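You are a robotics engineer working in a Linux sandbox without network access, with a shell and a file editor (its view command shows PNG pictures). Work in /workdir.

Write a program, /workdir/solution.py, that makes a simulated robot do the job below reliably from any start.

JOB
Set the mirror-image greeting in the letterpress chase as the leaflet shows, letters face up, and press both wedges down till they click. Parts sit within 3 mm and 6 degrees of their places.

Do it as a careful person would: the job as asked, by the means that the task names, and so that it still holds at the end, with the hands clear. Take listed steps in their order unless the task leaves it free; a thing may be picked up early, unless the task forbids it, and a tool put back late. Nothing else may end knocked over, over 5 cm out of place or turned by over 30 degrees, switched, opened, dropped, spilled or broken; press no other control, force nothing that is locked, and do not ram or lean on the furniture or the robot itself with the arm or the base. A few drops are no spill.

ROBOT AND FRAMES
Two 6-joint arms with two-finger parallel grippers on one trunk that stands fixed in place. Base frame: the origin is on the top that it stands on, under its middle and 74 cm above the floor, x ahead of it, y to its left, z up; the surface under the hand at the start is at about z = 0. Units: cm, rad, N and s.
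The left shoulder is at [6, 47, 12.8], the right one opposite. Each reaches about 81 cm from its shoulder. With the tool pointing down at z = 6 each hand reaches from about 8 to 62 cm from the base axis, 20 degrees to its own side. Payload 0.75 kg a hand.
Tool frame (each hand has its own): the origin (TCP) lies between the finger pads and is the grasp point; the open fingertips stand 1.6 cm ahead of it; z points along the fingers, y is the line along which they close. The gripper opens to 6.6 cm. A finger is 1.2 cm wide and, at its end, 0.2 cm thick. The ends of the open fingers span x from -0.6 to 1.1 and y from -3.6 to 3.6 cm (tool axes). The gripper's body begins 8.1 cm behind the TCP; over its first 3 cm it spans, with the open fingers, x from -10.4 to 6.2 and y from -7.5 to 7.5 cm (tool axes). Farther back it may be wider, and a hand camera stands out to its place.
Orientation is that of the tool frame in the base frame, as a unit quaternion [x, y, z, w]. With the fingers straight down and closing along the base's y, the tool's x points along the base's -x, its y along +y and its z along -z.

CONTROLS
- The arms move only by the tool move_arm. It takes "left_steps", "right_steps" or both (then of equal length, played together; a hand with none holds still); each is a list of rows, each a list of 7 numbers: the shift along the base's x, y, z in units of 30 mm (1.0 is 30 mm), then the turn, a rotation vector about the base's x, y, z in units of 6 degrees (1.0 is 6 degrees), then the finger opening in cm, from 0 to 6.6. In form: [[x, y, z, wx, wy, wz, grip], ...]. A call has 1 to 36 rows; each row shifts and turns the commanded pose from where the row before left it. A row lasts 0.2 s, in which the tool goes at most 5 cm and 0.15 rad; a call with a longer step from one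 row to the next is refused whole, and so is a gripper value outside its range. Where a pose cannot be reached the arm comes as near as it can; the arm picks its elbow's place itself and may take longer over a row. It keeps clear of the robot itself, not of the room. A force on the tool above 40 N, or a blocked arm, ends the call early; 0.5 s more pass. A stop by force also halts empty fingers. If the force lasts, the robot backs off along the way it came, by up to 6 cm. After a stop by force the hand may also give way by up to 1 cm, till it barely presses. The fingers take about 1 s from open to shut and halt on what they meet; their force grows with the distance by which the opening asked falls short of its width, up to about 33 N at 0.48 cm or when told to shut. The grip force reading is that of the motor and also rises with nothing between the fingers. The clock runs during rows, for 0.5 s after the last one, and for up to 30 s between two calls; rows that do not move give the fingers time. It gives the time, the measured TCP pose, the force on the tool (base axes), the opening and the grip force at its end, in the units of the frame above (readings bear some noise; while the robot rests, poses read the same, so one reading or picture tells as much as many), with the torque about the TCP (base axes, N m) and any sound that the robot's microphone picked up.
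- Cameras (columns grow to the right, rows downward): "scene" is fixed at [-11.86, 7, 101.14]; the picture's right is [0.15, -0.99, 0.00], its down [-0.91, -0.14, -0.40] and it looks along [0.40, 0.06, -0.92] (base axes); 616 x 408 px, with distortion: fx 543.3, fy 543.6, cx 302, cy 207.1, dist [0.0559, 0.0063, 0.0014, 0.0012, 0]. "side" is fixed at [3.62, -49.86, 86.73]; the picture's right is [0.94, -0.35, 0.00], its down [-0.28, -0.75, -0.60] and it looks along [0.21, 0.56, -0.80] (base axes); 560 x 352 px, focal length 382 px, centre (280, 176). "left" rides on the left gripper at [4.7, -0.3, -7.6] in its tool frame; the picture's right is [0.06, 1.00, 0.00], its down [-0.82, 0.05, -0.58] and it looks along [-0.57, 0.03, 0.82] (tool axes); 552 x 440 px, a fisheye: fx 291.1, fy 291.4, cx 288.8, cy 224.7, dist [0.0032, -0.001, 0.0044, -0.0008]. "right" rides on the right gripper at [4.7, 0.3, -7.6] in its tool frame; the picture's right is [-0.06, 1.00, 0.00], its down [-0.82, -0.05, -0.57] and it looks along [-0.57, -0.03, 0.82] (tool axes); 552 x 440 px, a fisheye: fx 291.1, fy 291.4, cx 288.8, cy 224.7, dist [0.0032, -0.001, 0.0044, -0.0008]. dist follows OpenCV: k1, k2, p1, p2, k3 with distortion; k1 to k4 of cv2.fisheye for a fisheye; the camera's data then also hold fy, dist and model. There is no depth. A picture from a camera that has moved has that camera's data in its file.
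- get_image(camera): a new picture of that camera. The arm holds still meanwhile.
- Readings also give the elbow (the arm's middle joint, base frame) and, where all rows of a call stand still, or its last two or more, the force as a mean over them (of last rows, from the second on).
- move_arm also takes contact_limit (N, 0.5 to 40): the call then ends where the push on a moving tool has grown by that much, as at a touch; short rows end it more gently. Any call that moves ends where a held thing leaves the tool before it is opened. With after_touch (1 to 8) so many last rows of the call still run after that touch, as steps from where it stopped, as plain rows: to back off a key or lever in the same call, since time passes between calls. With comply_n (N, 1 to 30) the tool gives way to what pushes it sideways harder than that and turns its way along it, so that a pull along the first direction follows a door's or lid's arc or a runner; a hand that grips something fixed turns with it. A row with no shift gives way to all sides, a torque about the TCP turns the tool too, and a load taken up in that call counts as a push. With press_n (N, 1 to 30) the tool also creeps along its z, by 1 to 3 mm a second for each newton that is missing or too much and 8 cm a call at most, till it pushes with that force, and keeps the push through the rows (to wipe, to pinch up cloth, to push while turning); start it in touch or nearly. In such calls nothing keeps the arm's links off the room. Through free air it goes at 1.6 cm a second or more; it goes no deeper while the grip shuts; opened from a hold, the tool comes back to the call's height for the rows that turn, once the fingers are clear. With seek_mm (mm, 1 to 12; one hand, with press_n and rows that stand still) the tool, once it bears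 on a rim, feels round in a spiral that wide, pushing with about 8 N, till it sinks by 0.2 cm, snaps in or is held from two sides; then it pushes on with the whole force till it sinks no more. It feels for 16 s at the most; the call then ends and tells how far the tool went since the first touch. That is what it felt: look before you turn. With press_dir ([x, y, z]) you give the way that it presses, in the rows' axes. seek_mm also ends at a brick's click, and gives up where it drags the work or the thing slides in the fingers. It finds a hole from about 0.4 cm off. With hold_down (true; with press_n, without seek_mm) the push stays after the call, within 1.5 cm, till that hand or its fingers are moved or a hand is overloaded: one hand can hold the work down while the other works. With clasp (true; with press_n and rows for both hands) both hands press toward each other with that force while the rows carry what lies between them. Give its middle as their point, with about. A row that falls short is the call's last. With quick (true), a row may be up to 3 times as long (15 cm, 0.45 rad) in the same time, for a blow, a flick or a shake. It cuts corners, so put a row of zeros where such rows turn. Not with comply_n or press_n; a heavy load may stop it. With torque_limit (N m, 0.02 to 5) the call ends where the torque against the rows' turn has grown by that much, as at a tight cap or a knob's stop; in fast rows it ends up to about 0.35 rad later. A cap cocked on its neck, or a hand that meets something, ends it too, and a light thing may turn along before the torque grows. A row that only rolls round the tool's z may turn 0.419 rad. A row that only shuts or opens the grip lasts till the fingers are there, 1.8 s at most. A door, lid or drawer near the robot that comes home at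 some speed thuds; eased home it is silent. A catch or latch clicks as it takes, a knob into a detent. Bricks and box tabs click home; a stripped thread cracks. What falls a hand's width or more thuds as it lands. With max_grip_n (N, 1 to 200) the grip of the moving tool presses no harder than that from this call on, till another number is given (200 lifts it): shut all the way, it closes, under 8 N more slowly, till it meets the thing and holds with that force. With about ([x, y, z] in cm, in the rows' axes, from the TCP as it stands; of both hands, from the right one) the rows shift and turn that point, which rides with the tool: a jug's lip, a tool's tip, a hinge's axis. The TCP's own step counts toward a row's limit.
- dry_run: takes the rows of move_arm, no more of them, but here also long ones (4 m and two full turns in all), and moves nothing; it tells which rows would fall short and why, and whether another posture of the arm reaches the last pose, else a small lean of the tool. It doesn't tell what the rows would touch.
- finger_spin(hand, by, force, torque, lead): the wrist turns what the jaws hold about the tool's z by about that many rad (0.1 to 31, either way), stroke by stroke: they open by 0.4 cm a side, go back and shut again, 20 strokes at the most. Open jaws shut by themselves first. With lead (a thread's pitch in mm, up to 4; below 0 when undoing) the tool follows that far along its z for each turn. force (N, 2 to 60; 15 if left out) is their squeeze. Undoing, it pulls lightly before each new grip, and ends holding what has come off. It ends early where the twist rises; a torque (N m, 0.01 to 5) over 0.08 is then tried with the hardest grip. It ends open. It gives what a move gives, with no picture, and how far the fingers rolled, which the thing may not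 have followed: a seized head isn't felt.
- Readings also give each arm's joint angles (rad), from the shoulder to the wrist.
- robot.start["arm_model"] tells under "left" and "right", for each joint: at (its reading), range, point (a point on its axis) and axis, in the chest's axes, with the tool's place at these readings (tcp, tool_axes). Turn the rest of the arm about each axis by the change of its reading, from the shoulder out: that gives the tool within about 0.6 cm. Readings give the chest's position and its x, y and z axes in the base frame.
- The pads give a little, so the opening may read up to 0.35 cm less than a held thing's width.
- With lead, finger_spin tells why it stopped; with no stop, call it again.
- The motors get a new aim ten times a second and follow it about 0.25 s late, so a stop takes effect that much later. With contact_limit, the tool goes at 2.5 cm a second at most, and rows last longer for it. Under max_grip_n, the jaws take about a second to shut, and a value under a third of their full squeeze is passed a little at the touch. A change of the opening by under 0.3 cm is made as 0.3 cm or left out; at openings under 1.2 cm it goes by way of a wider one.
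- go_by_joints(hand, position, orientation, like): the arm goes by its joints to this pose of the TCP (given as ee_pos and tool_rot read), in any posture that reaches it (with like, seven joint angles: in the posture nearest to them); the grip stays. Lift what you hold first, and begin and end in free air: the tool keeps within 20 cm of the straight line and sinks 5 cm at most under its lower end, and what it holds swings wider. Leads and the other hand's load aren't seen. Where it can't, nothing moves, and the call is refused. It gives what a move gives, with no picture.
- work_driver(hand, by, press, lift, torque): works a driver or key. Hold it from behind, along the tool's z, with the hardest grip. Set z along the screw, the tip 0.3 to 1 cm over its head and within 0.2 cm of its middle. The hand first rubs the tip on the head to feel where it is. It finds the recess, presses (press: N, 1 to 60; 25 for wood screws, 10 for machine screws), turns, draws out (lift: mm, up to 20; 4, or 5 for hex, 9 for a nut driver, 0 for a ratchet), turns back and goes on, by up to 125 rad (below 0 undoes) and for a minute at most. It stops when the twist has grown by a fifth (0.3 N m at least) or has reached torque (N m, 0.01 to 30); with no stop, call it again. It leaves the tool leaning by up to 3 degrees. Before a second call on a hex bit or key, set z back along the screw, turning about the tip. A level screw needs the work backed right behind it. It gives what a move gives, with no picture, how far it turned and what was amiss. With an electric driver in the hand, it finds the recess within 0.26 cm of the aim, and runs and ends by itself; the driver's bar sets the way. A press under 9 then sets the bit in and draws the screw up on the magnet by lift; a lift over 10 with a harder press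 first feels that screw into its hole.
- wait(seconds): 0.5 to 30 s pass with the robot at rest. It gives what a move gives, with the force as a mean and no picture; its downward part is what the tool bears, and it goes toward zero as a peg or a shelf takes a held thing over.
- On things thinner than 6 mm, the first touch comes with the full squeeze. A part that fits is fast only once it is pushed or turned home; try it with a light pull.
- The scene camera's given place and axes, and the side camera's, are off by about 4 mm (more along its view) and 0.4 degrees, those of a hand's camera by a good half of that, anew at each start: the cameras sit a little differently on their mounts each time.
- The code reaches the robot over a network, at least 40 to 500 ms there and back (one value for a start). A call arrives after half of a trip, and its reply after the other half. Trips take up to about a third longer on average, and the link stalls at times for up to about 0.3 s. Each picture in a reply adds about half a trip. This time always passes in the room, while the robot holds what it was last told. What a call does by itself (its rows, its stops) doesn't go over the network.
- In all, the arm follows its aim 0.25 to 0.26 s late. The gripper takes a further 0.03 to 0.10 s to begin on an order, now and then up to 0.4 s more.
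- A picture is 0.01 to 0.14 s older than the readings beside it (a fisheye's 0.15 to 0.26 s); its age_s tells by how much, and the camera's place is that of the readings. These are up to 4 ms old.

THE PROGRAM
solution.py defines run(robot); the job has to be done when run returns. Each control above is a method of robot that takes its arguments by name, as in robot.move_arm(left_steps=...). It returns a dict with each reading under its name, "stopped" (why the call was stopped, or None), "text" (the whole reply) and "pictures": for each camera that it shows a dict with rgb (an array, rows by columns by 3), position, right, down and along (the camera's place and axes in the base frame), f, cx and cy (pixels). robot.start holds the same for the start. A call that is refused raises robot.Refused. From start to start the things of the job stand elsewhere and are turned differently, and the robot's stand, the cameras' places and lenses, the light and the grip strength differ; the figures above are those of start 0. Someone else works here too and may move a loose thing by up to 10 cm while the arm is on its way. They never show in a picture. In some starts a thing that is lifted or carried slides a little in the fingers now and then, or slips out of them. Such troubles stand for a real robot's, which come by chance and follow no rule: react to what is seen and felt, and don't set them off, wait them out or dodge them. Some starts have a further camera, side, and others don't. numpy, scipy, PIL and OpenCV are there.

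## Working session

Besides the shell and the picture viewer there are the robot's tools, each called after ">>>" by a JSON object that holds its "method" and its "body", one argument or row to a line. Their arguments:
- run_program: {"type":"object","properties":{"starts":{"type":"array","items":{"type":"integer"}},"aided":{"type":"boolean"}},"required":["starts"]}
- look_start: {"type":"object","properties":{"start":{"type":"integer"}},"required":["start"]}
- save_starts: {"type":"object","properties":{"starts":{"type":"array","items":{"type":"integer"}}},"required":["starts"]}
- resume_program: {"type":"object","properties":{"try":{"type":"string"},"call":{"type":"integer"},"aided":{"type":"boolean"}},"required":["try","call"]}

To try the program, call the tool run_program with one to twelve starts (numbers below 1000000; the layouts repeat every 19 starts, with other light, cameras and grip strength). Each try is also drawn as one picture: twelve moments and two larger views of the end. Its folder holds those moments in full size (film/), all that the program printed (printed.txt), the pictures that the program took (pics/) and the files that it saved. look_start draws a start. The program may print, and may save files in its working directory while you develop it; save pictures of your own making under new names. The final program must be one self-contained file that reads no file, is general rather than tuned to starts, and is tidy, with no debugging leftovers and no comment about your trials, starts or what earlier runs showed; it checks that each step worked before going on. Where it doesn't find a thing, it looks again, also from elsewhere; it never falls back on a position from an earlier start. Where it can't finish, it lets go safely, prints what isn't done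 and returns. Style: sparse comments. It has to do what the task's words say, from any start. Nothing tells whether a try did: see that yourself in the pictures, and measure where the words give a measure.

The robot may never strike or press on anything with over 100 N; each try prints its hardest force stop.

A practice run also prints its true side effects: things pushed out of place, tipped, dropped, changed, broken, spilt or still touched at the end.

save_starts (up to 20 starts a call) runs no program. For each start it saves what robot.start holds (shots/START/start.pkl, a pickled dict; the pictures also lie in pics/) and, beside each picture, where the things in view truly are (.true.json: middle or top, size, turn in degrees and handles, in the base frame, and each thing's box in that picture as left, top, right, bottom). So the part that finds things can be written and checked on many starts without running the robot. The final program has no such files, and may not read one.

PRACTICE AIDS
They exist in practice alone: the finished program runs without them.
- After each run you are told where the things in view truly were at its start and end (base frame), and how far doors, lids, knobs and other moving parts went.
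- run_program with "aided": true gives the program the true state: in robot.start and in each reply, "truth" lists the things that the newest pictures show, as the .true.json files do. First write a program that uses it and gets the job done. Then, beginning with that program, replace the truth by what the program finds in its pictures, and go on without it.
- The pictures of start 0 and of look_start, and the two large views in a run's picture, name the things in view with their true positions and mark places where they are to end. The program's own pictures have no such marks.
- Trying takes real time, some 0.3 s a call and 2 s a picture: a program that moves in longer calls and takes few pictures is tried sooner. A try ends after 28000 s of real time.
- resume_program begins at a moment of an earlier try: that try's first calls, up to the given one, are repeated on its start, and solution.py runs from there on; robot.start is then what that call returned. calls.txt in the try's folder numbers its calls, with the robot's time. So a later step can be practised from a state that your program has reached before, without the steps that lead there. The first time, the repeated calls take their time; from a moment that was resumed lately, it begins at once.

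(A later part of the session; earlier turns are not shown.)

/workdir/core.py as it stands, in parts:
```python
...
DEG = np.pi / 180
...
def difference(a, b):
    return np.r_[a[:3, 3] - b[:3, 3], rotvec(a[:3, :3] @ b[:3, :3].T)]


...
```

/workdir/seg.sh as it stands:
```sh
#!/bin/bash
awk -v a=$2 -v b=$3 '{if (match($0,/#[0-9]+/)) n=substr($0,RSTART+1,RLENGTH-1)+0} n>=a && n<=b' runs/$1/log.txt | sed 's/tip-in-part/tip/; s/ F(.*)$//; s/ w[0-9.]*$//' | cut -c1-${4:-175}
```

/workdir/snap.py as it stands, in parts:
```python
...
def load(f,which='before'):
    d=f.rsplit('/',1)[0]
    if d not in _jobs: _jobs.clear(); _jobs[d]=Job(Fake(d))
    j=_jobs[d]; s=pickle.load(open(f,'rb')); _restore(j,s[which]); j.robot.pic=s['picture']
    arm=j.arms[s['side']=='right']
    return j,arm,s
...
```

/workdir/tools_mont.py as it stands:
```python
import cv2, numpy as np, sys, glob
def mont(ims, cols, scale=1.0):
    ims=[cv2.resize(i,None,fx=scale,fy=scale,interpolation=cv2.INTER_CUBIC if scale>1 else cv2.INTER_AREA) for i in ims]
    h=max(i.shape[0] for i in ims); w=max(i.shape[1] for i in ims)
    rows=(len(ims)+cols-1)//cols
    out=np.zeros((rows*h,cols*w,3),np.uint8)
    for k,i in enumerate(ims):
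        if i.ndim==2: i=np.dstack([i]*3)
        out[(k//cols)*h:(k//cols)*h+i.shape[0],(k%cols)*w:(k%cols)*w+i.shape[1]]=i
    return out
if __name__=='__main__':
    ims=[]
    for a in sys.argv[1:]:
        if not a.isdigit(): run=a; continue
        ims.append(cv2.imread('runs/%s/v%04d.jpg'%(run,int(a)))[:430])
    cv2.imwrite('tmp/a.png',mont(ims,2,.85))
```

View /workdir/tmp/a.png

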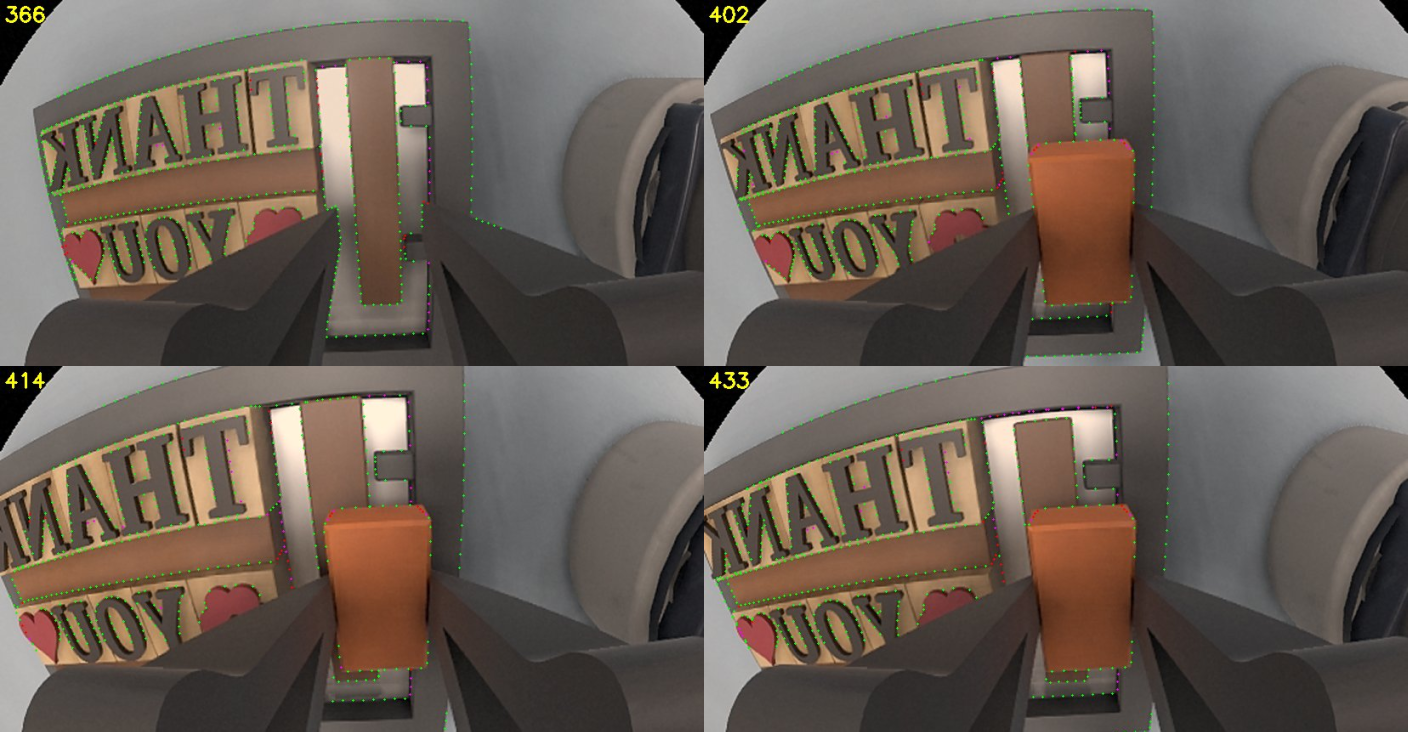

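```bash
cd /workdir && ./seg.sh 011_start21 323 403 170 | sed 's/ tip(.*//' | grep -vE 'grip|PARK|SET' | awk '!/ go / || /2\.2\)|1\.7\)|#39[0-9]|#40/' | cut -c1-150
```

```text
  #323 look l ch:113/0.99 fl:46/0.96 fl est(0.28 -0.18 0.00) y0.0 t0.0 true(0.22 -0.20 0.00) y0 t0
#323 t481 SHOVE O up
  #326 look r ch:78/0.73 O:38/0.74 O est(0.06 -0.41 0.00) y-0.1 t0.0 true(0.01 -0.43 0.00) y0 t0
  #328 go r (28.4 -4.8 2.2) miss(0.00 -0.08 0.03) (0.1 0.0 0.2)
  #329 go r (27.9 -3.9 2.2) miss(0.14 -0.14 0.06) (0.2 -0.3 -0.5)
  #330 go r (27.9 -3.9 2.2) miss(0.11 -0.14 0.06) (0.1 -0.1 -0.3)
  #331 go r (27.9 -3.9 2.2) miss(0.04 -0.15 0.05) (0.0 -0.1 -0.3)
  #332 go r (28.2 -4.3 2.2) miss(0.05 -0.11 -0.18) (-0.1 0.0 -0.3)
  #335 look r ch:179/0.89 O:44/0.86 O est(0.08 -0.02 0.00) y-0.8 t0.0 true(0.03 0.01 0.00) y-1 t0
#335 t502 SHOVE he up
  #337 look r ch:114/0.61 he:41/0.61 he est(0.00 -0.40 0.00) y1.2 t0.0 true(0.02 -0.37 0.00) y1 t0
  #339 go r (24.3 -7.0 2.2) miss(0.10 -0.11 -0.05) (0.2 0.0 -0.2)
  #340 go r (23.8 -6.1 2.2) miss(0.08 -0.18 -0.02) (-0.1 -0.0 -0.1)
  #341 go r (23.8 -6.1 2.2) miss(0.18 -0.17 0.02) (-0.0 -0.2 -0.2)
  #342 go r (23.8 -6.1 2.2) miss(0.19 -0.19 -0.01) (-0.0 -0.2 -0.0)
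  #343 go r (24.0 -6.5 2.2) miss(-0.13 0.01 -0.18) (-0.1 0.0 0.0)
  #346 look r ch:230/0.76 he:43/0.79 he est(0.09 -0.01 0.00) y0.3 t0.0 true(0.13 0.03 0.00) y0 t0
#346 t518 SHOVE Y up
  #348 look r ch:80/0.74 Y:40/0.78 Y est(0.28 -0.36 0.00) y-0.6 t0.0 true(0.26 -0.40 0.00) y-1 t0
  #350 go r (30.5 -3.5 2.2) miss(0.10 -0.02 -0.01) (-0.3 0.2 0.2)
  #351 go r (30.1 -2.7 2.2) miss(0.01 -0.15 0.10) (-0.0 0.1 0.0)
  #352 go r (30.1 -2.7 2.2) miss(0.06 -0.16 0.06) (0.0 -0.0 0.0)
  #353 go r (30.1 -2.7 2.2) miss(0.08 -0.15 0.05) (0.0 -0.1 0.1)
  #354 go r (30.3 -3.1 2.2) miss(-0.04 0.02 -0.19) (-0.1 0.1 0.2)
  #357 look r ch:156/0.86 Y:37/0.92 Y est(0.26 0.01 0.00) y-0.4 t0.0 true(0.23 -0.04 0.00) y0 t0
#357 t534 SHOVE U up
  #359 look r ch:117/0.84 U:41/0.85 U est(0.14 -0.36 0.00) y-0.1 t0.0 true(0.14 -0.44 0.00) y0 t0
  #361 go r (26.6 -5.7 2.2) miss(-0.00 0.04 -0.00) (-0.1 0.0 -0.2)
  #362 go r (26.1 -4.8 2.2) miss(0.15 -0.14 0.08) (0.0 0.1 -0.3)
  #363 go r (26.1 -4.8 2.2) miss(0.20 -0.16 0.04) (0.1 -0.1 -0.0)
  #364 go r (26.1 -4.8 2.2) miss(0.15 -0.18 0.02) (0.1 -0.1 -0.0)
  #365 go r (26.3 -5.3 2.2) miss(0.06 0.03 -0.08) (-0.1 0.0 0.0)
  #368 look r ch:224/0.92 U:43/0.98 U est(0.16 -0.01 0.00) y-0.6 t0.0 true(0.15 0.01 0.00) y-1 t0
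#368 t549 SHOVE fl along
  #370 look r ch:106/0.85 fl:27/0.96 fl est(0.30 -0.18 0.00) y0.2 t0.0 true(0.22 -0.20 0.00) y0 t0
  #372 go r (33.6 0.9 2.2) miss(0.09 -0.03 0.24) (0.3 -0.2 -0.2)
  #373 go r (33.6 0.9 2.2) miss(0.03 -0.04 0.12) (0.2 -0.2 -0.1)
  #374 go r (32.8 0.4 2.2) miss(0.18 -0.19 -0.01) (-0.2 -0.1 -0.3)
  #375 go r (32.8 0.4 2.2) miss(0.13 -0.32 0.10) (-0.3 0.1 -0.2)
  #376 go r (32.8 0.4 2.2) miss(0.14 -0.31 0.11) (-0.3 0.1 -0.2)
  #377 go r (33.2 0.7 2.2) miss(0.04 -0.03 -0.04) (-0.2 0.0 -0.0)
  #380 look r ch:190/0.93 fl:46/0.96 fl est(0.14 -0.31 0.00) y-0.9 t0.0 true(0.13 -0.37 0.00) y-2 t0
#380 t568 SHOVE fl up
  #382 look r ch:82/0.74 fl:48/0.88 fl est(0.13 -0.31 0.00) y-1.2 t0.0 true(0.13 -0.37 0.00) y-2 t0
  #385 go r (32.6 -2.3 2.2) miss(0.03 -0.01 0.04) (-0.0 -0.0 0.2)
  #386 go r (32.2 -1.5 2.2) miss(0.08 -0.20 0.07) (-0.3 -0.0 -0.0)
  #387 go r (32.2 -1.5 2.2) miss(0.08 -0.20 0.07) (-0.2 -0.1 -0.1)
  #388 go r (32.2 -1.5 2.2) miss(0.10 -0.20 0.05) (-0.1 -0.1 0.1)
  #389 go r (32.4 -1.9 2.2) miss(-0.07 0.05 -0.34) (-0.2 0.1 0.1)
  #390 go r (32.4 -1.9 6.2) miss(-0.09 -0.05 -0.20) (-0.2 0.0 -0.2)
  #392 look r ch:131/0.82 fl:51/0.94 fl est(0.18 -0.02 0.00) y-0.7 t0.0 true(0.18 -0.06 0.00) y-1 t0
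  plans [(18.1, 'r', 'in'), (18.6, 'r', 'in'), (19.0, 'r', 'in')]
#394 t588 PICK right b2 (-0.9 0.0 2.3)lean16 yaw180
  #396 go r (29.4 -31.9 6.2) miss(0.27 0.16 0.25) (0.9 -0.5 0.1)
  #397 look r b2:80/1.00
  #398 go r (29.4 -32.0 2.6) miss(0.08 -0.06 0.03) (0.1 -0.1 0.5)
  #399 look r b2:80/1.00
   #400 move_arm says: stopped in row 4 (right hand): the force on the tool passed its limit at 40 N (the readings are from after the stop); the comma
  #401 go r (29.4 -32.0 0.9) miss(1.43 0.19 1.84) (0.5 -3.1 3.9)
  plans [(22.9, 'r', 'in'), (24.6, 'r', 'relay'), (25.3, 'r', 'in')]
```

```bash
cd /workdir && ./seg.sh 011_start6 40 56 170| grep -v ' go '; ./seg.sh 011_start13 114 124 170| grep -v ' go '; python tools_mont.py 011_start6 46 48 011_start13 120 300
```

```text
  #40 look l ch:145/0.94 K:66/0.94 fl:35/0.06 b1:21/0.33 fi:65/0.28 tip(-0.11 0.25 6.17) lean0.6
  #42 look l ch:139/0.95 K:74/0.89 b1:20/0.35 fi:67/0.28 tip(0.03 0.04 3.13) lean0.4
  #44 grip 0.0 -> 2.89 f32
  #46 look l ch:108/0.86 K:62/0.23 fl:35/0.09 b2:14/0.64 tip(-0.03 -0.00 1.26) lean0.2 UNSEEN
#46 t88 INSERT left K (-6.9 4.4 0.8)
  #48 look l ch:191/0.77 K:62/0.21 K est(0.66 -0.07 3.85) y0.2 t0.3 true(0.71 -0.32 3.80) y-1 t1 tip(-0.03 -0.00 1.26) lean0.2 UNSEEN
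  #50 look l ch:185/0.75 K:62/0.21 K est(0.12 -0.32 4.06) y-0.1 t0.2 true(0.22 -0.54 3.90) y-1 t1 tip(-0.03 -0.00 1.26) lean0.2 UNSEEN
  #52 look l ch:187/0.77 K:62/0.21 K est(0.35 -0.27 4.11) y0.2 t0.2 true(0.42 -0.53 4.00) y-1 t1 tip(-0.03 -0.00 1.26) lean0.2 UNSEEN
  #54 look l ch:187/0.76 K:62/0.21 K est(0.37 -0.28 4.13) y0.2 t0.3 true(0.42 -0.53 4.00) y-1 t0 tip(-0.03 -0.00 1.26) lean0.2 UNSEEN
#54 t100 ABANDON left
#54 t100 PUT_DOWN left K (39.0 27.0 0.0)
  #56 look l K:62/0.21 N:61/0.59 tip(-0.03 -0.00 1.26) lean0.2 UNSEEN
  #115 look r H:77/0.71 fi:84/0.51 tip(-0.12 -0.09 2.67) lean23.9
  #118 grip 0.0 -> 2.87 f33
  #120 look r ch:22/0.64 H:57/0.44 tip(-0.04 -0.00 1.22) lean23.9 UNSEEN
#120 t178 INSERT right H (0.7 4.4 0.8)
  #122 look r ch:100/0.81 H:46/0.43 b3:38/0.61 H est(0.55 -1.02 4.19) y0.1 t0.4 true(0.44 -1.01 4.20) y0 t0 tip(-0.04 -0.00 1.22) lean23.9 UNSEEN
  #124 look r ch:100/0.88 H:46/0.41 H est(0.65 -0.67 4.33) y0.3 t0.4 true(0.54 -0.71 4.40) y0 t0 tip(-0.04 -0.00 1.22) lean23.9 UNSEEN
```

View /workdir/tmp/a.png

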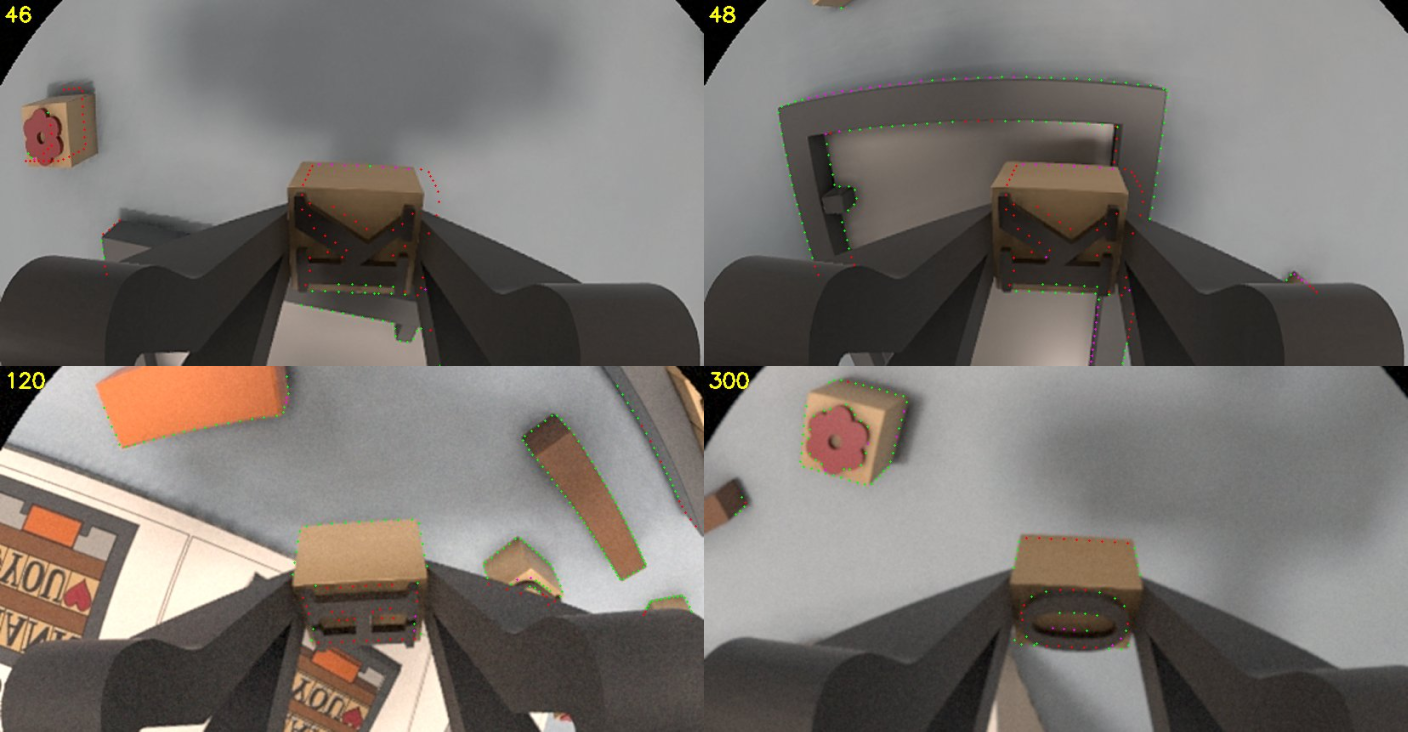

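```bash
cd /workdir && ./seg.sh 011_start6 0 36 170| grep look; grep -ohE 'look . .*fi:[0-9]+/[0-9.]+' runs/011_*/log.txt | wc -l; for d in runs/011_*; do python - $d <<'E'
import sys; from snap import *
d=sys.argv[1]; o=[]
fs=sorted(glob.glob(d+'/s0*.pkl'))
j,arm,s=load(fs[min(len(fs)-1,90)],'after')
for a in j.arms: o.append(np.r_[(a.camera.T-a.mount)[:3,3],difference(a.camera.T,a.mount)[3:]/DEG])
print(d[9:],*o)
E
done; python tools_mont.py 011_start6 $(./seg.sh 011_start6 0 36 170| grep 'look l' | head -4 | grep -oE '#[0-9]+' | tr -d '#')
```

```text
  #7 look r ch:290/0.74 fi:77/0.36 +K,N,T
  #9 look r ch:210/0.65 N:31/0.39 fi:76/0.34 +U,b1
  #11 look r ch:265/0.70 fi:71/0.34 +fl
  #16 look l ch:255/0.96 T:31/0.42 fl:23/0.04 b1:28/0.14 fi:70/0.41
  #18 look l ch:238/0.82 fl:13/0.00 fi:69/0.48
  #20 look l ch:247/0.97 N:15/0.40 fl:64/0.17 fi:68/0.37
  #23 look l ch:148/0.75 U:29/0.52 fl:26/0.00 fi:76/0.45 +he
  #25 look l ch:150/0.75 T:33/0.64 fi:68/0.51 +A
  #27 look l he:13/0.00 fi:84/0.50 +O,Y
  #29 look l ch:62/0.40 fi:67/0.57 +b3,H
  #31 look l U:43/0.30 fi:84/0.51 +w1,b2
  #34 look r b2:27/0.33 fi:84/0.37 +w2
297
start10 [ 0.25 -0.17 -0.37  0.14 -0.13 -0.2 ] [-0.25 -0.03  0.07  0.01 -0.16  0.03]
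start11 [-0.27  0.06  0.41 -0.12 -0.06  0.11] [0.16 0.06 0.08 0.02 0.16 0.19]
start13 [-0.22 -0.1   0.47 -0.4  -0.17  0.07] [-0.16  0.19  0.3   0.07 -0.09 -0.02]
start14 [ 0.03 -0.14  0.03 -0.15 -0.11 -0.06] [ 0.21 -0.02 -0.48 -0.16 -0.01  0.28]
start15 [ 0.33 -0.11 -0.12 -0.18 -0.47 -0.05] [-0.15  0.12  0.31 -0.05 -0.04  0.19]
start16 [ 0.29 -0.12  0.14 -0.33 -0.11 -0.16] [ 0.06  0.03 -0.12 -0.08 -0.09 -0.05]
start18 [-0.02  0.05  0.16 -0.12 -0.29 -0.1 ] [-0.09 -0.2  -0.19  0.2  -0.05 -0.01]
start19 [-0.15 -0.01  0.29 -0.09 -0.3  -0.24] [ 0.    0.28  0.58  0.07 -0.06  0.6 ]
start21 [ 0.2   0.01 -0.43 -0.27 -0.21 -0.26] [ 0.24 -0.06 -0.1  -0.13 -0.08  0.14]
start22 [-0.04  0.14 -0.   -0.13  0.11 -0.25] [-0.12 -0.38  0.01  0.19 -0.11 -0.24]
start6 [-0.12  0.14  0.71 -0.32  0.23  0.69] [-0.11 -0.09  0.4  -0.07 -0.57 -0.5 ]
start8 [-0.02  0.01  0.49 -0.27 -0.24 -0.08] [-0.15 -0.21  0.37  0.22 -0.24  0.08]
```

View /workdir/tmp/a.png

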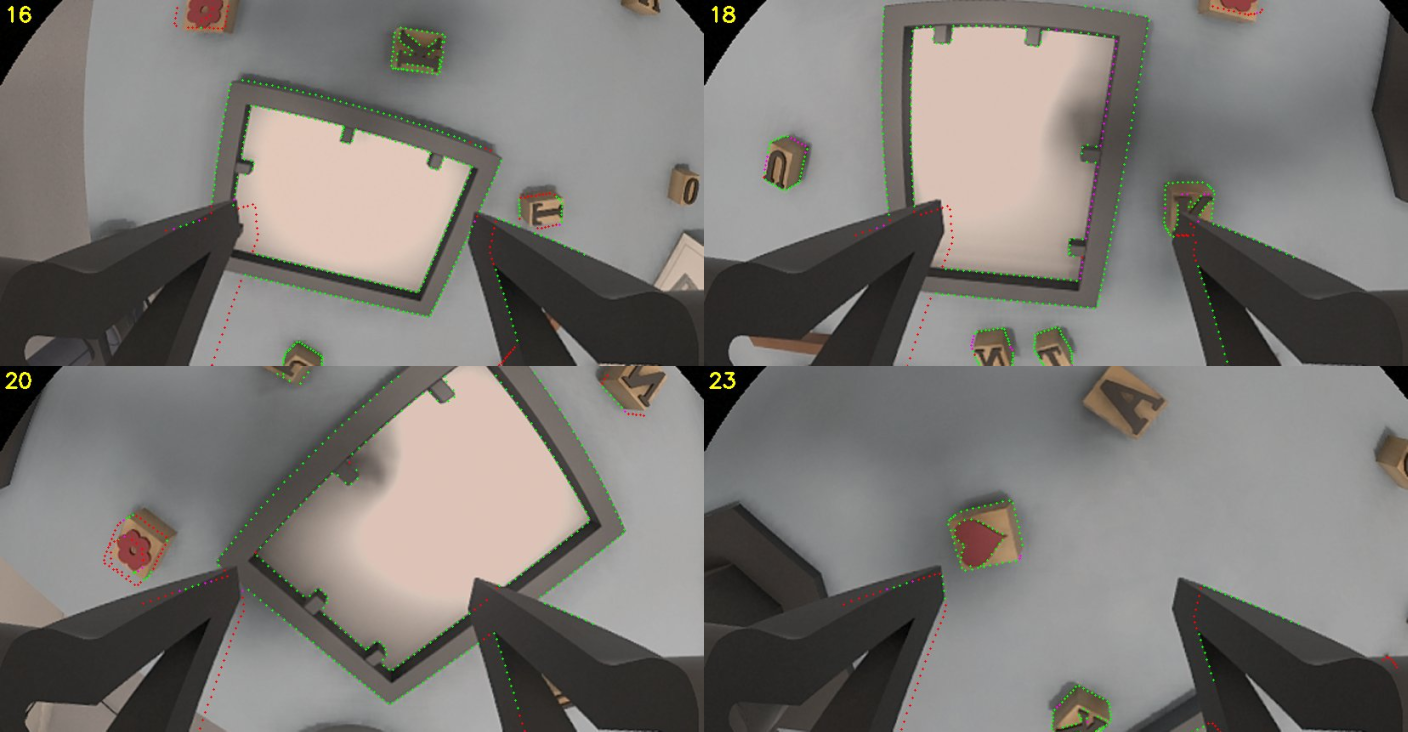

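```bash
cd /workdir && cat build.sh && wc -l src/*.py && cat src/head.py src/job.py
```

```text
#!/bin/bash
cd /workdir
cat src/head.py src/glyphs.py src/see.py src/arm.py src/world.py src/plan.py src/job.py > core.py
if [ "$1" = final ]; then grep -v '#DEV' core.py > solution.py; else cat core.py src/devtail.py > solution.py; fi
python -c "import solution"
  247 src/arm.py
  113 src/devtail.py
   22 src/exp_ctl.py
   18 src/exp_ident.py
   42 src/glyphs.py
   17 src/head.py
  414 src/job.py
  132 src/plan.py
  608 src/see.py
  166 src/world.py
 1779 total
"""Set the mirror-image THANK YOU in the letterpress chase and press both wedges home.

Known shapes are fitted to the edges in the hand cameras' pictures. One Kalman filter holds the poses of
all things together with the errors of the arms' readings and camera mounts. Lengths in cm, angles in rad.
"""
import collections
import contextlib
import itertools
import re

import cv2
import numpy as np
from scipy import ndimage
from scipy.spatial import ConvexHull
from scipy.spatial.transform import Rotation

# Block width, and the outline of its face in units of 0.1 mm.


# ---------------------------------------------------------------- the job

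LEANS = span(24, 8) * DEG
MAX_LEAN = 31 * DEG
GRIP_DEPTH = 0.7
WAYS = {"along": -X, "up": Y}


def layout():
    """Each part's pose in the chase, in the leaflet's order, packed into the corner where the first line begins."""
    places, (left, y) = {}, (-INNER[0], INNER[1])
    for line, bar in zip(LINES, BARS):
        x = left
        for name in line:
            width = GLYPHS[name][0]
            places[name] = pose((x + width / 2, y - BLOCK_DEPTH / 2, BED))
            x += width
        y -= BLOCK_DEPTH + BAR_SIDE
        places[bar] = pose((left + BARS[bar] / 2, y + BAR_SIDE / 2, BED))
    x = left + BARS["first long bar"] + BAR_SIDE
    places["short bar"] = pose((x - BAR_SIDE / 2, INNER[1] - BARS["short bar"] / 2, BED), Z * np.pi / 2)
    places["long wedge"] = pose(((LUGS[0][1][0] + LUGS[1][0][0]) / 2, (y - INNER[1]) / 2, BED))
    places["short wedge"] = pose(((x + INNER[0]) / 2, (LUGS[2][1][1] + LUGS[3][0][1]) / 2, BED), Z * np.pi / 2)
    return places


PLACES = layout()


def homes(part):
    return np.array([PLACES[part.name] @ pose(w=Z * a) for a in np.arange(0, 6, part.period)])


def offset(part, T):
    """Shift and turn of a pose in the chase from the part's place."""
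    return min((difference(T, home) for home in homes(part)), key=lambda d: norm(d[3:]))


def lag(part, way):
    """How far a part in the chase has yet to go in one way."""
    off = offset(part, part.T)
    return 1.2 * abs(off[5]) - off[:3] @ WAYS[way]


def grips(part, any_way):
    """Tool poses in the part's frame: closing across its y, and if allowed its x or off its middle."""
    turns = range(4) if any_way and part.size[0] < 5 else (0, 2)
    spots = (-3.5, 0, 3.5) if any_way and part.name in BARS else (0,)
    return np.array([tool_at((x, 0, part.size[2] - GRIP_DEPTH), k * np.pi / 2, lean)
                     for x in spots for k in turns for lean in LEANS])


def gripped_width(part, grip):
    return part.size[np.abs(grip[..., :3, 1]).argmax(-1)]


def lean_of(T):
    return np.arccos(np.clip(-T[..., 2, 2], -1, 1))


class Job(Scout):
    def __init__(self, robot):
        super().__init__(robot)
        self.clicked, self.failed, self.tries = set(), [], collections.Counter()

    def run(self):
        for arm in self.arms:
            arm.anchor()
        self.overview()
        for arm in self.arms[::-1]:
            self.calibrate(arm)
        self.find(list(self.parts.values()))
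        self.finish()

    def finish(self):
        for _ in range(70):
            doubtful = [part for part in self.in_chase() if part.missed >= 3]
            todo = [self.parts[name] for name in PLACES if not self.in_form(self.parts[name])]
            loose = [self.parts[name] for name in WEDGES if name not in self.clicked]
            if doubtful:
                self.confirm(doubtful[0])
            elif todo:
                self.set(todo[0])
            elif not loose:
                return self.inspect(self.chase.T[:3, 3], self.chase)
            elif not self.pack(0.2):
                self.press(loose[0])
        raise Stuck("too many steps went wrong")

    def in_form(self, part):
        """True if pushing is all that the part needs."""
        if part not in self.in_chase():
            return False
        off = np.abs(offset(part, part.T))
        return off[:2].max() < (0.5 if part.name in WEDGES else 1.9) and off[2] < 0.4 and norm(off[3:]) < 14 * DEG

    def undone(self):
        def sits(part):
            return self.in_form(part) and norm(offset(part, part.T)[:2]) < 0.4 and abs(offset(part, part.T)[5]) < 6 * DEG

        return ([f"the {name} is not in its place" for name in PLACES if not sits(self.parts[name])]
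                + [f"the {name} has not clicked" for name in WEDGES if name not in self.clicked])

    def leave(self):
        """Let go of what is held and take both hands out of the way."""
        for arm in sorted(self.arms, key=lambda a: a in self.parked):
            with contextlib.suppress(Stuck, self.robot.Refused):
                if self.holds(arm):
                    self.abandon(arm)
            with contextlib.suppress(self.robot.Refused):
                self.park(arm)

    def set(self, part):
        """One step towards the part's place."""
        self.find([part])
        if not self.pack(0.15 if part.name in WEDGES else 0.25 if part.name in list(BARS)[1:] else 0.45):
            self.move(part)
            if part in self.in_chase() and not self.seen(part):
                self.confirm(part)

    def confirm(self, part):
        wanted = (self.chase, part) if part.parent is self.chase else (part,)
        for height, roll in ((9, None), (8, 1.5), (12, -1)):
            self.inspect(part.world()[:3, 3], *wanted, height=height, roll=roll)
            if self.seen(part):
                return
        self.lose(part)

    # ---- choosing how

    def grip_costs(self, arm, T, options):
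        """Cost of holding a part at each of the poses T in each of the ways."""
        tools = T[..., None, :, :] @ options
        cost = np.maximum(self.cost(arm, tools), self.cost(arm, raised(tools, TRAVEL))) + 6 * lean_of(options) ** 2
        for other, tool in self.failed:
            near = (norm(tip_of(tools) - tip_of(tool)) < 2) & (norm(norm(tools[..., :3, :3] - tool[:3, :3])) < 0.3)
            cost += 15 * near * (other is arm)
        return cost

    def crowding(self, part, options, spread=2.0):
        tools = part.world() @ options @ TIP
        reach = gripped_width(part, options)[:, None] / 2
        fingers = np.array([tools[:, :3, 3] + s * (reach + out + 0.42 * up) * tools[:, :3, 1] + side * tools[:, :3, 0]
                            - up * tools[:, :3, 2] for s, out, up, side in grid((1, -1), (0.2, spread / 2), (0, 1), (-0.6, 0.6))])
        gap = np.min([b.clearance(fingers).min(0) for b in self.bodies() if b is not part], axis=0)
        return 40 * np.clip(0.1 - gap, 0, 1)

    def free_poses(self, part):
        points = grid(np.arange(15, 50, 3), np.arange(-24, 28, 3), [0])
        room = np.min([b.distance(points) for b in self.bodies() if b is not part]
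                      + [norm(points - s) - 2 for s in self.spots] + [-self.intrusion(points) - 2], axis=0)
        points = points[room > min(part.size[:2].max() / 2 + 2.8, room.max() - 0.5)]
        return np.array([pose(p, Z * a) for p in points for a in np.arange(0, 360, 30) * DEG])

    def plans(self, part):
        """Ways to take the part to its place, or else to a spot on the table from where that is easier."""
        straight, any_way, places = grips(part, False), grips(part, True), homes(part)
        plans, into = [], {}
        for arm in self.arms:
            into[arm] = self.grip_costs(arm, self.chase.T @ places, straight)
            total = into[arm] + self.grip_costs(arm, part.world(), straight) + self.crowding(part, straight)
            plans += [(c + (arm in self.parked), arm, straight[j], self.chase, places[i])
                      for (i, j), c in np.ndenumerate(total)]
        if min(map(first, plans)) > 8:
            stops = self.free_poses(part)
            onward = np.min([(self.grip_costs(a, stops, straight) + into[a].min(0)).min(1) for a in self.arms], 0)
            for arm in self.arms:
                total = (self.grip_costs(arm, stops, any_way) + onward[:, None] + 7 + np.abs(tip_of(any_way)[:, 0])
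                         + self.grip_costs(arm, part.world(), any_way) + self.crowding(part, any_way))
                plans += [(total[i, j], arm, any_way[j], None, stops[i]) for j, i in enumerate(total.argmin(0))]
        return sorted(plans, key=first)

    def move(self, part):
        for _ in range(12):
            cost, arm, grip, parent, goal = self.plans(part)[0]
            ends = part.world() @ grip, (parent.T @ goal if parent else goal) @ grip
            self.make_way(arm)
            beyond = [end for end in ends if not arm.can_follow([raised(end, TRAVEL), end])]
            if not beyond:
                break
            self.failed += [(arm, end) for end in beyond]
        if beyond or cost > 1e3:
            raise Stuck("cannot reach the " + part.name)
        if self.pick(arm, part, grip):
            for key in (*WAYS, "press"):
                self.tries[part, key] = 0
            done = self.insert(arm, part, goal) if parent else self.put_down(arm, part, goal)
            if not done and self.holds(arm):
                self.failed.append((arm, ends[1]))
                self.abandon(arm)

    # ---- handling

    def pick(self, arm, part, grip):
        width, planned = gripped_width(part, grip), part.world()
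        spread = min((2.0, 1.4, 0.9), key=lambda s: self.crowding(part, grip[None], s)[0])
        reached = self.travel(arm, raised(planned @ grip, TRAVEL), width + spread)
        for height, tolerance in ((planned[2, 3] + part.size[2] + 1.0, spread / 6), (0, 0.15)):
            if not self.look(arm, part):
                self.confirm(part)
                return False
            change = difference(part.world(), planned)
            if norm(change[:3]) > 2 or norm(change[3:]) > 0.25:
                return False
            if not (reached and arm.settle(raised(part.world() @ grip, height), tolerance)):
                self.failed.append((arm, planned @ grip))
                return False
        arm.set_grip(0)
        if not -0.45 < arm.width - width < 0.2:
            arm.set_grip(width + spread)
            return False
        held = inv(arm.T) @ part.world()
        across = np.abs(held[1, :3]).argmax()
        held[:3, :3] = rot(np.cross(held[:3, across], Y) * np.sign(held[1, across])) @ held[:3, :3]
        held[1, 3] = 0
        part.reset(arm.tool, held, IN_HAND)
        arm.held = part
        arm.go(raised(arm.T, TRAVEL), pace=1.5)
        return self.holds(arm) and (self.look(arm, part) or True)

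    def holds(self, arm):
        """False once the part has slipped out; it is then to be looked for below."""
        part = arm.held
        if part and arm.width < part.size.min() - 0.5:
            arm.held = None
            self.lose(part)
        return arm.held is not None

    def carrier(self, arm, goal):
        """The tool pose that puts the held part at goal, or, if that has swivelled far, at a slant there."""
        tool = goal @ inv(arm.held.T)
        upright = unit(np.cross(Z, tool[:3, 2])) * max(lean_of(tool) - MAX_LEAN, 0)
        return pose(tip_of(tool), upright) @ shifted(tool, -tip_of(tool))

    def bring(self, arm, goal, tolerance):
        return self.holds(arm) and arm.settle(self.carrier(arm, goal), tolerance) and self.holds(arm)

    def release(self, arm, parent, spread):
        part = arm.held
        T = inv(parent.T) @ part.world() if parent else part.world()
        arm.relax()
        arm.set_grip(arm.width + spread)
        arm.held = None
        rest = BED + 0.12 * (part.name in WEDGES) if parent else 0
        part.reset(parent, pose((*T[:2, 3], rest), Z * yaw_of(T)), level(0.15, 3))
        arm.go(raised(arm.T, TRAVEL), pace=1.2)
        self.look(arm, part)
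        return True

    def put_down(self, arm, part, goal):
        if not (self.travel(arm, raised(self.carrier(arm, goal), TRAVEL)) and self.holds(arm)):
            return False
        self.look(arm, part)
        return self.bring(arm, shifted(goal, Z), 0.4) and self.bring(arm, goal, 0.15) and self.release(arm, None, 2)

    def abandon(self, arm):
        """Put the held part down wherever there is room."""
        part = arm.held
        stops = self.free_poses(part)
        costs = self.grip_costs(arm, np.array([self.carrier(arm, T) for T in stops]), np.eye(4)[None])[:, 0]
        for i in costs.argsort()[::7][:5]:
            if not self.holds(arm) or self.put_down(arm, part, stops[i]):
                return
        raise Stuck("could not put down the " + part.name)

    def insert(self, arm, part, home):
        """Lower the part a little way off its place, and slide it up against what is there already."""
        def at(x, y, z):
            return self.chase.T @ shifted(home, (x, y, z))

        def off():
            return offset(part, inv(self.chase.T) @ part.world())

        for _ in range(4):
            aside, snug, lift = self.approach(part)
            goal, hover = at(*aside, 0), 2.1 if part.name in WEDGES else 2.7
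            tolerance = 0.2 if part.name in GLYPHS else 0.15 if part.name in BARS else 0.1
            if not (self.travel(arm, raised(self.carrier(arm, goal), TRAVEL)) and self.holds(arm)):
                return False
            if not self.look(arm, self.chase, part) or norm((at(*aside, 0) - goal)[:3, 3]) > 2:
                continue
            if lean_of(goal @ inv(part.T)) > MAX_LEAN:
                return False
            if not (self.bring(arm, at(*aside, hover), 0.35) and self.look(arm, part)):
                continue
            aside, snug, lift = self.approach(part)
            if not self.bring(arm, at(*aside, hover), tolerance):
                continue
            if part.name in WEDGES:
                for x, y in ((0, 0), (0, -0.3), (0, 0.3), (0.3, 0), (-0.3, 0), (0, 0)):
                    if self.holds(arm) and off()[2] > lift + 0.25:
                        arm.go(self.carrier(arm, at(x, y, lift - 0.15)), pace=1, touching=True)
            elif self.bring(arm, at(*aside, lift), 0.2):
                for _ in range(2):
                    if self.holds(arm) and np.abs(off()[:2] - snug).max() > 0.2:
                        arm.go(self.carrier(arm, at(*snug, lift)), pace=1.2, touching=True)
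            self.jostle(part)
            if self.holds(arm):
                self.look(arm, part)
                if apply(inv(self.chase.T) @ part.world(), part.corners[::2])[:, 2].max() < LUG_TOP + 0.1:
                    return self.release(arm, self.chase, 0.7 if part.name in BARS else 1.3)
        return False

    def approach(self, part):
        """Where, from its place, the held part goes down, where it slides to, and how far above the bed."""
        x, y = (np.clip(max([0] + [lag(p, way) for p in self.in_chase() if self.in_form(p)]), 0, 0.45) for way in WAYS)
        tips = apply(inv(part.T), BLADE[:2])[:, 2].min()
        lift = max((RIM if part.name in LINES[0] else BED + BAR_SIDE) + 0.25 - BED - tips, 0.15)
        if part.name in GLYPHS:
            return (0.42 + x, -0.4 - y), (-0.08, 0.06), min(lift, 0.75)
        if part.name in WEDGES:
            return (0, 0), (0, 0), 0.5
        if part.name == "short bar":
            return (1.0 + min(x, 0.25), -0.45), (1.0 + min(x, 0.25), 0.08), 0.15
        return (0.45, -1.0 - min(y, 0.25)), (-0.08, -1.0 - min(y, 0.25)), 0.15

    def jostle(self, part):
        """Allow for what a push in the chase may shift."""
        self.chase.loosen(level(0.1, 0.5))
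        for other in self.in_chase():
            other.loosen(level(0.15, 0.7) if other.name in BARS else level(0.07, 1))
        if part.parent is not self.chase:
            part.loosen(np.array(IN_HAND) / 2)

    def pusher(self, tip, yaws):
        """The hand and the pose for putting the shut fingertips at a point."""
        options = np.array([tool_at(tip, yaw, lean) for yaw in yaws for lean in LEANS])
        costs = [self.grip_costs(arm, np.eye(4), options) + (arm in self.parked) for arm in self.arms]
        i, j = np.unravel_index(np.argmin(costs), np.shape(costs))
        return self.arms[i], options[j]

    def behind(self, part, T, way, gap):
        """The point for the fingertips, a gap behind the part at the pose T in the chase."""
        half = np.abs(PLACES[part.name][:3, :3] @ part.size) @ np.abs(WAYS[way]) / 2
        return apply(self.chase.T, [*(T[:3, 3] - WAYS[way] * (half + gap))[:2], BED + part.size[2] - 0.7])

    def can_shove(self, part, way):
        tip = self.behind(part, part.T, way, 0.75)
        points = tip + grid([-0.6, 0, 0.6], [-0.6, 0, 0.6], [-0.1]) @ self.chase.T[:3, :3].T
        clear = all(body.clearance(points).min() > 0 for body in self.bodies() if body is not part)
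        return clear and self.in_form(part) and part.name not in WEDGES and self.tries[part, way] < 3

    def pack(self, slack):
        """Push home the part that lags most and can be got at. False if none lags by more than slack."""
        lags = [(lag(part, way), part, way) for part in self.in_chase() for way in WAYS if self.can_shove(part, way)]
        most, part, way = max(lags, default=(0, None, None), key=first)
        if most > slack:
            self.tries[part, way] += 1
            self.shove(part, way)
        return most > slack

    def shove(self, part, way):
        """Push the part along an axis of the chase with the flat of the shut fingers until it is home."""
        def at(T, gap):
            return shifted(tool, self.behind(part, T, way, gap) - tip_of(tool))

        direction = WAYS[way]
        yaw = yaw_of(self.chase.T) + np.arctan2(-direction[0], direction[1])
        arm, tool = self.pusher(self.behind(part, part.T, way, 0.75), (yaw, yaw + np.pi))
        self.travel(arm, raised(tool, TRAVEL - 1), 0)
        if not self.look(arm, self.chase) or norm(tip_of(at(part.T, 0.75)) - tip_of(tool)) > 2:
            return self.confirm(part)
        if not (arm.settle(raised(at(part.T, 0.75), 3.7), 0.2) and arm.settle(at(part.T, 0.75), 0.15)):
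            self.failed.append((arm, tool))
            return self.confirm(part)
        home = shifted(part.T, direction * (direction @ (PLACES[part.name] - part.T)[:3, 3]))
        for _ in range(3):
            arm.go(at(home, 0.12), pace=0.5, touching=True)
            short = direction @ self.chase.T[:3, :3].T @ (self.behind(part, home, way, 0.3) - tip_of(arm.T))
            if short < -0.05:
                break
        part.reset(self.chase, shifted(home, -direction * max(short, 0)), level(0.15, 1.5))
        self.jostle(part)
        arm.go(at(home, 0.6), pace=1.2, touching=True)
        arm.go(raised(at(home, 0.6), TRAVEL), pace=1.5)
        arm.set_grip(OPEN)
        if not self.look(arm, part):
            self.confirm(part)

    def press(self, part):
        def top():
            return apply(part.world(), Z * part.size[2])

        self.tries[part, "press"] += 1
        if self.tries[part, "press"] > 3:
            raise Stuck(f"the {part.name} does not go down")
        arm, tool = self.pusher(top(), yaw_of(part.world()) + np.arange(4) * np.pi / 2)
        self.travel(arm, raised(tool, TRAVEL), 0)
        clicks = arm.clicks
        if self.look(arm, self.chase) and arm.settle(shifted(tool, top() - tip_of(tool) + Z * 0.5), 0.2):
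            for force in (16, 30):
                if arm.clicks == clicks:
                    arm.send([], 10, press_n=force, press_dir=[0, 0, -1])
        arm.go(raised(arm.T, TRAVEL), pace=1.2)
        if arm.clicks > clicks:
            self.clicked.add(part.name)
            part.T = shifted(part.T, Z * (BED - part.T[2, 3]))
        else:
            self.failed.append((arm, tool))
            self.confirm(part)


def run(robot):
    job = Job(robot)
    try:
        job.run()
    except (Stuck, robot.Refused) as why:
        print("Stopped:", why)
    finally:
        job.leave()
    undone = job.undone()
    print("Not done: " + "; ".join(undone) if undone else "Done: the form is set and both wedges have clicked.")
```

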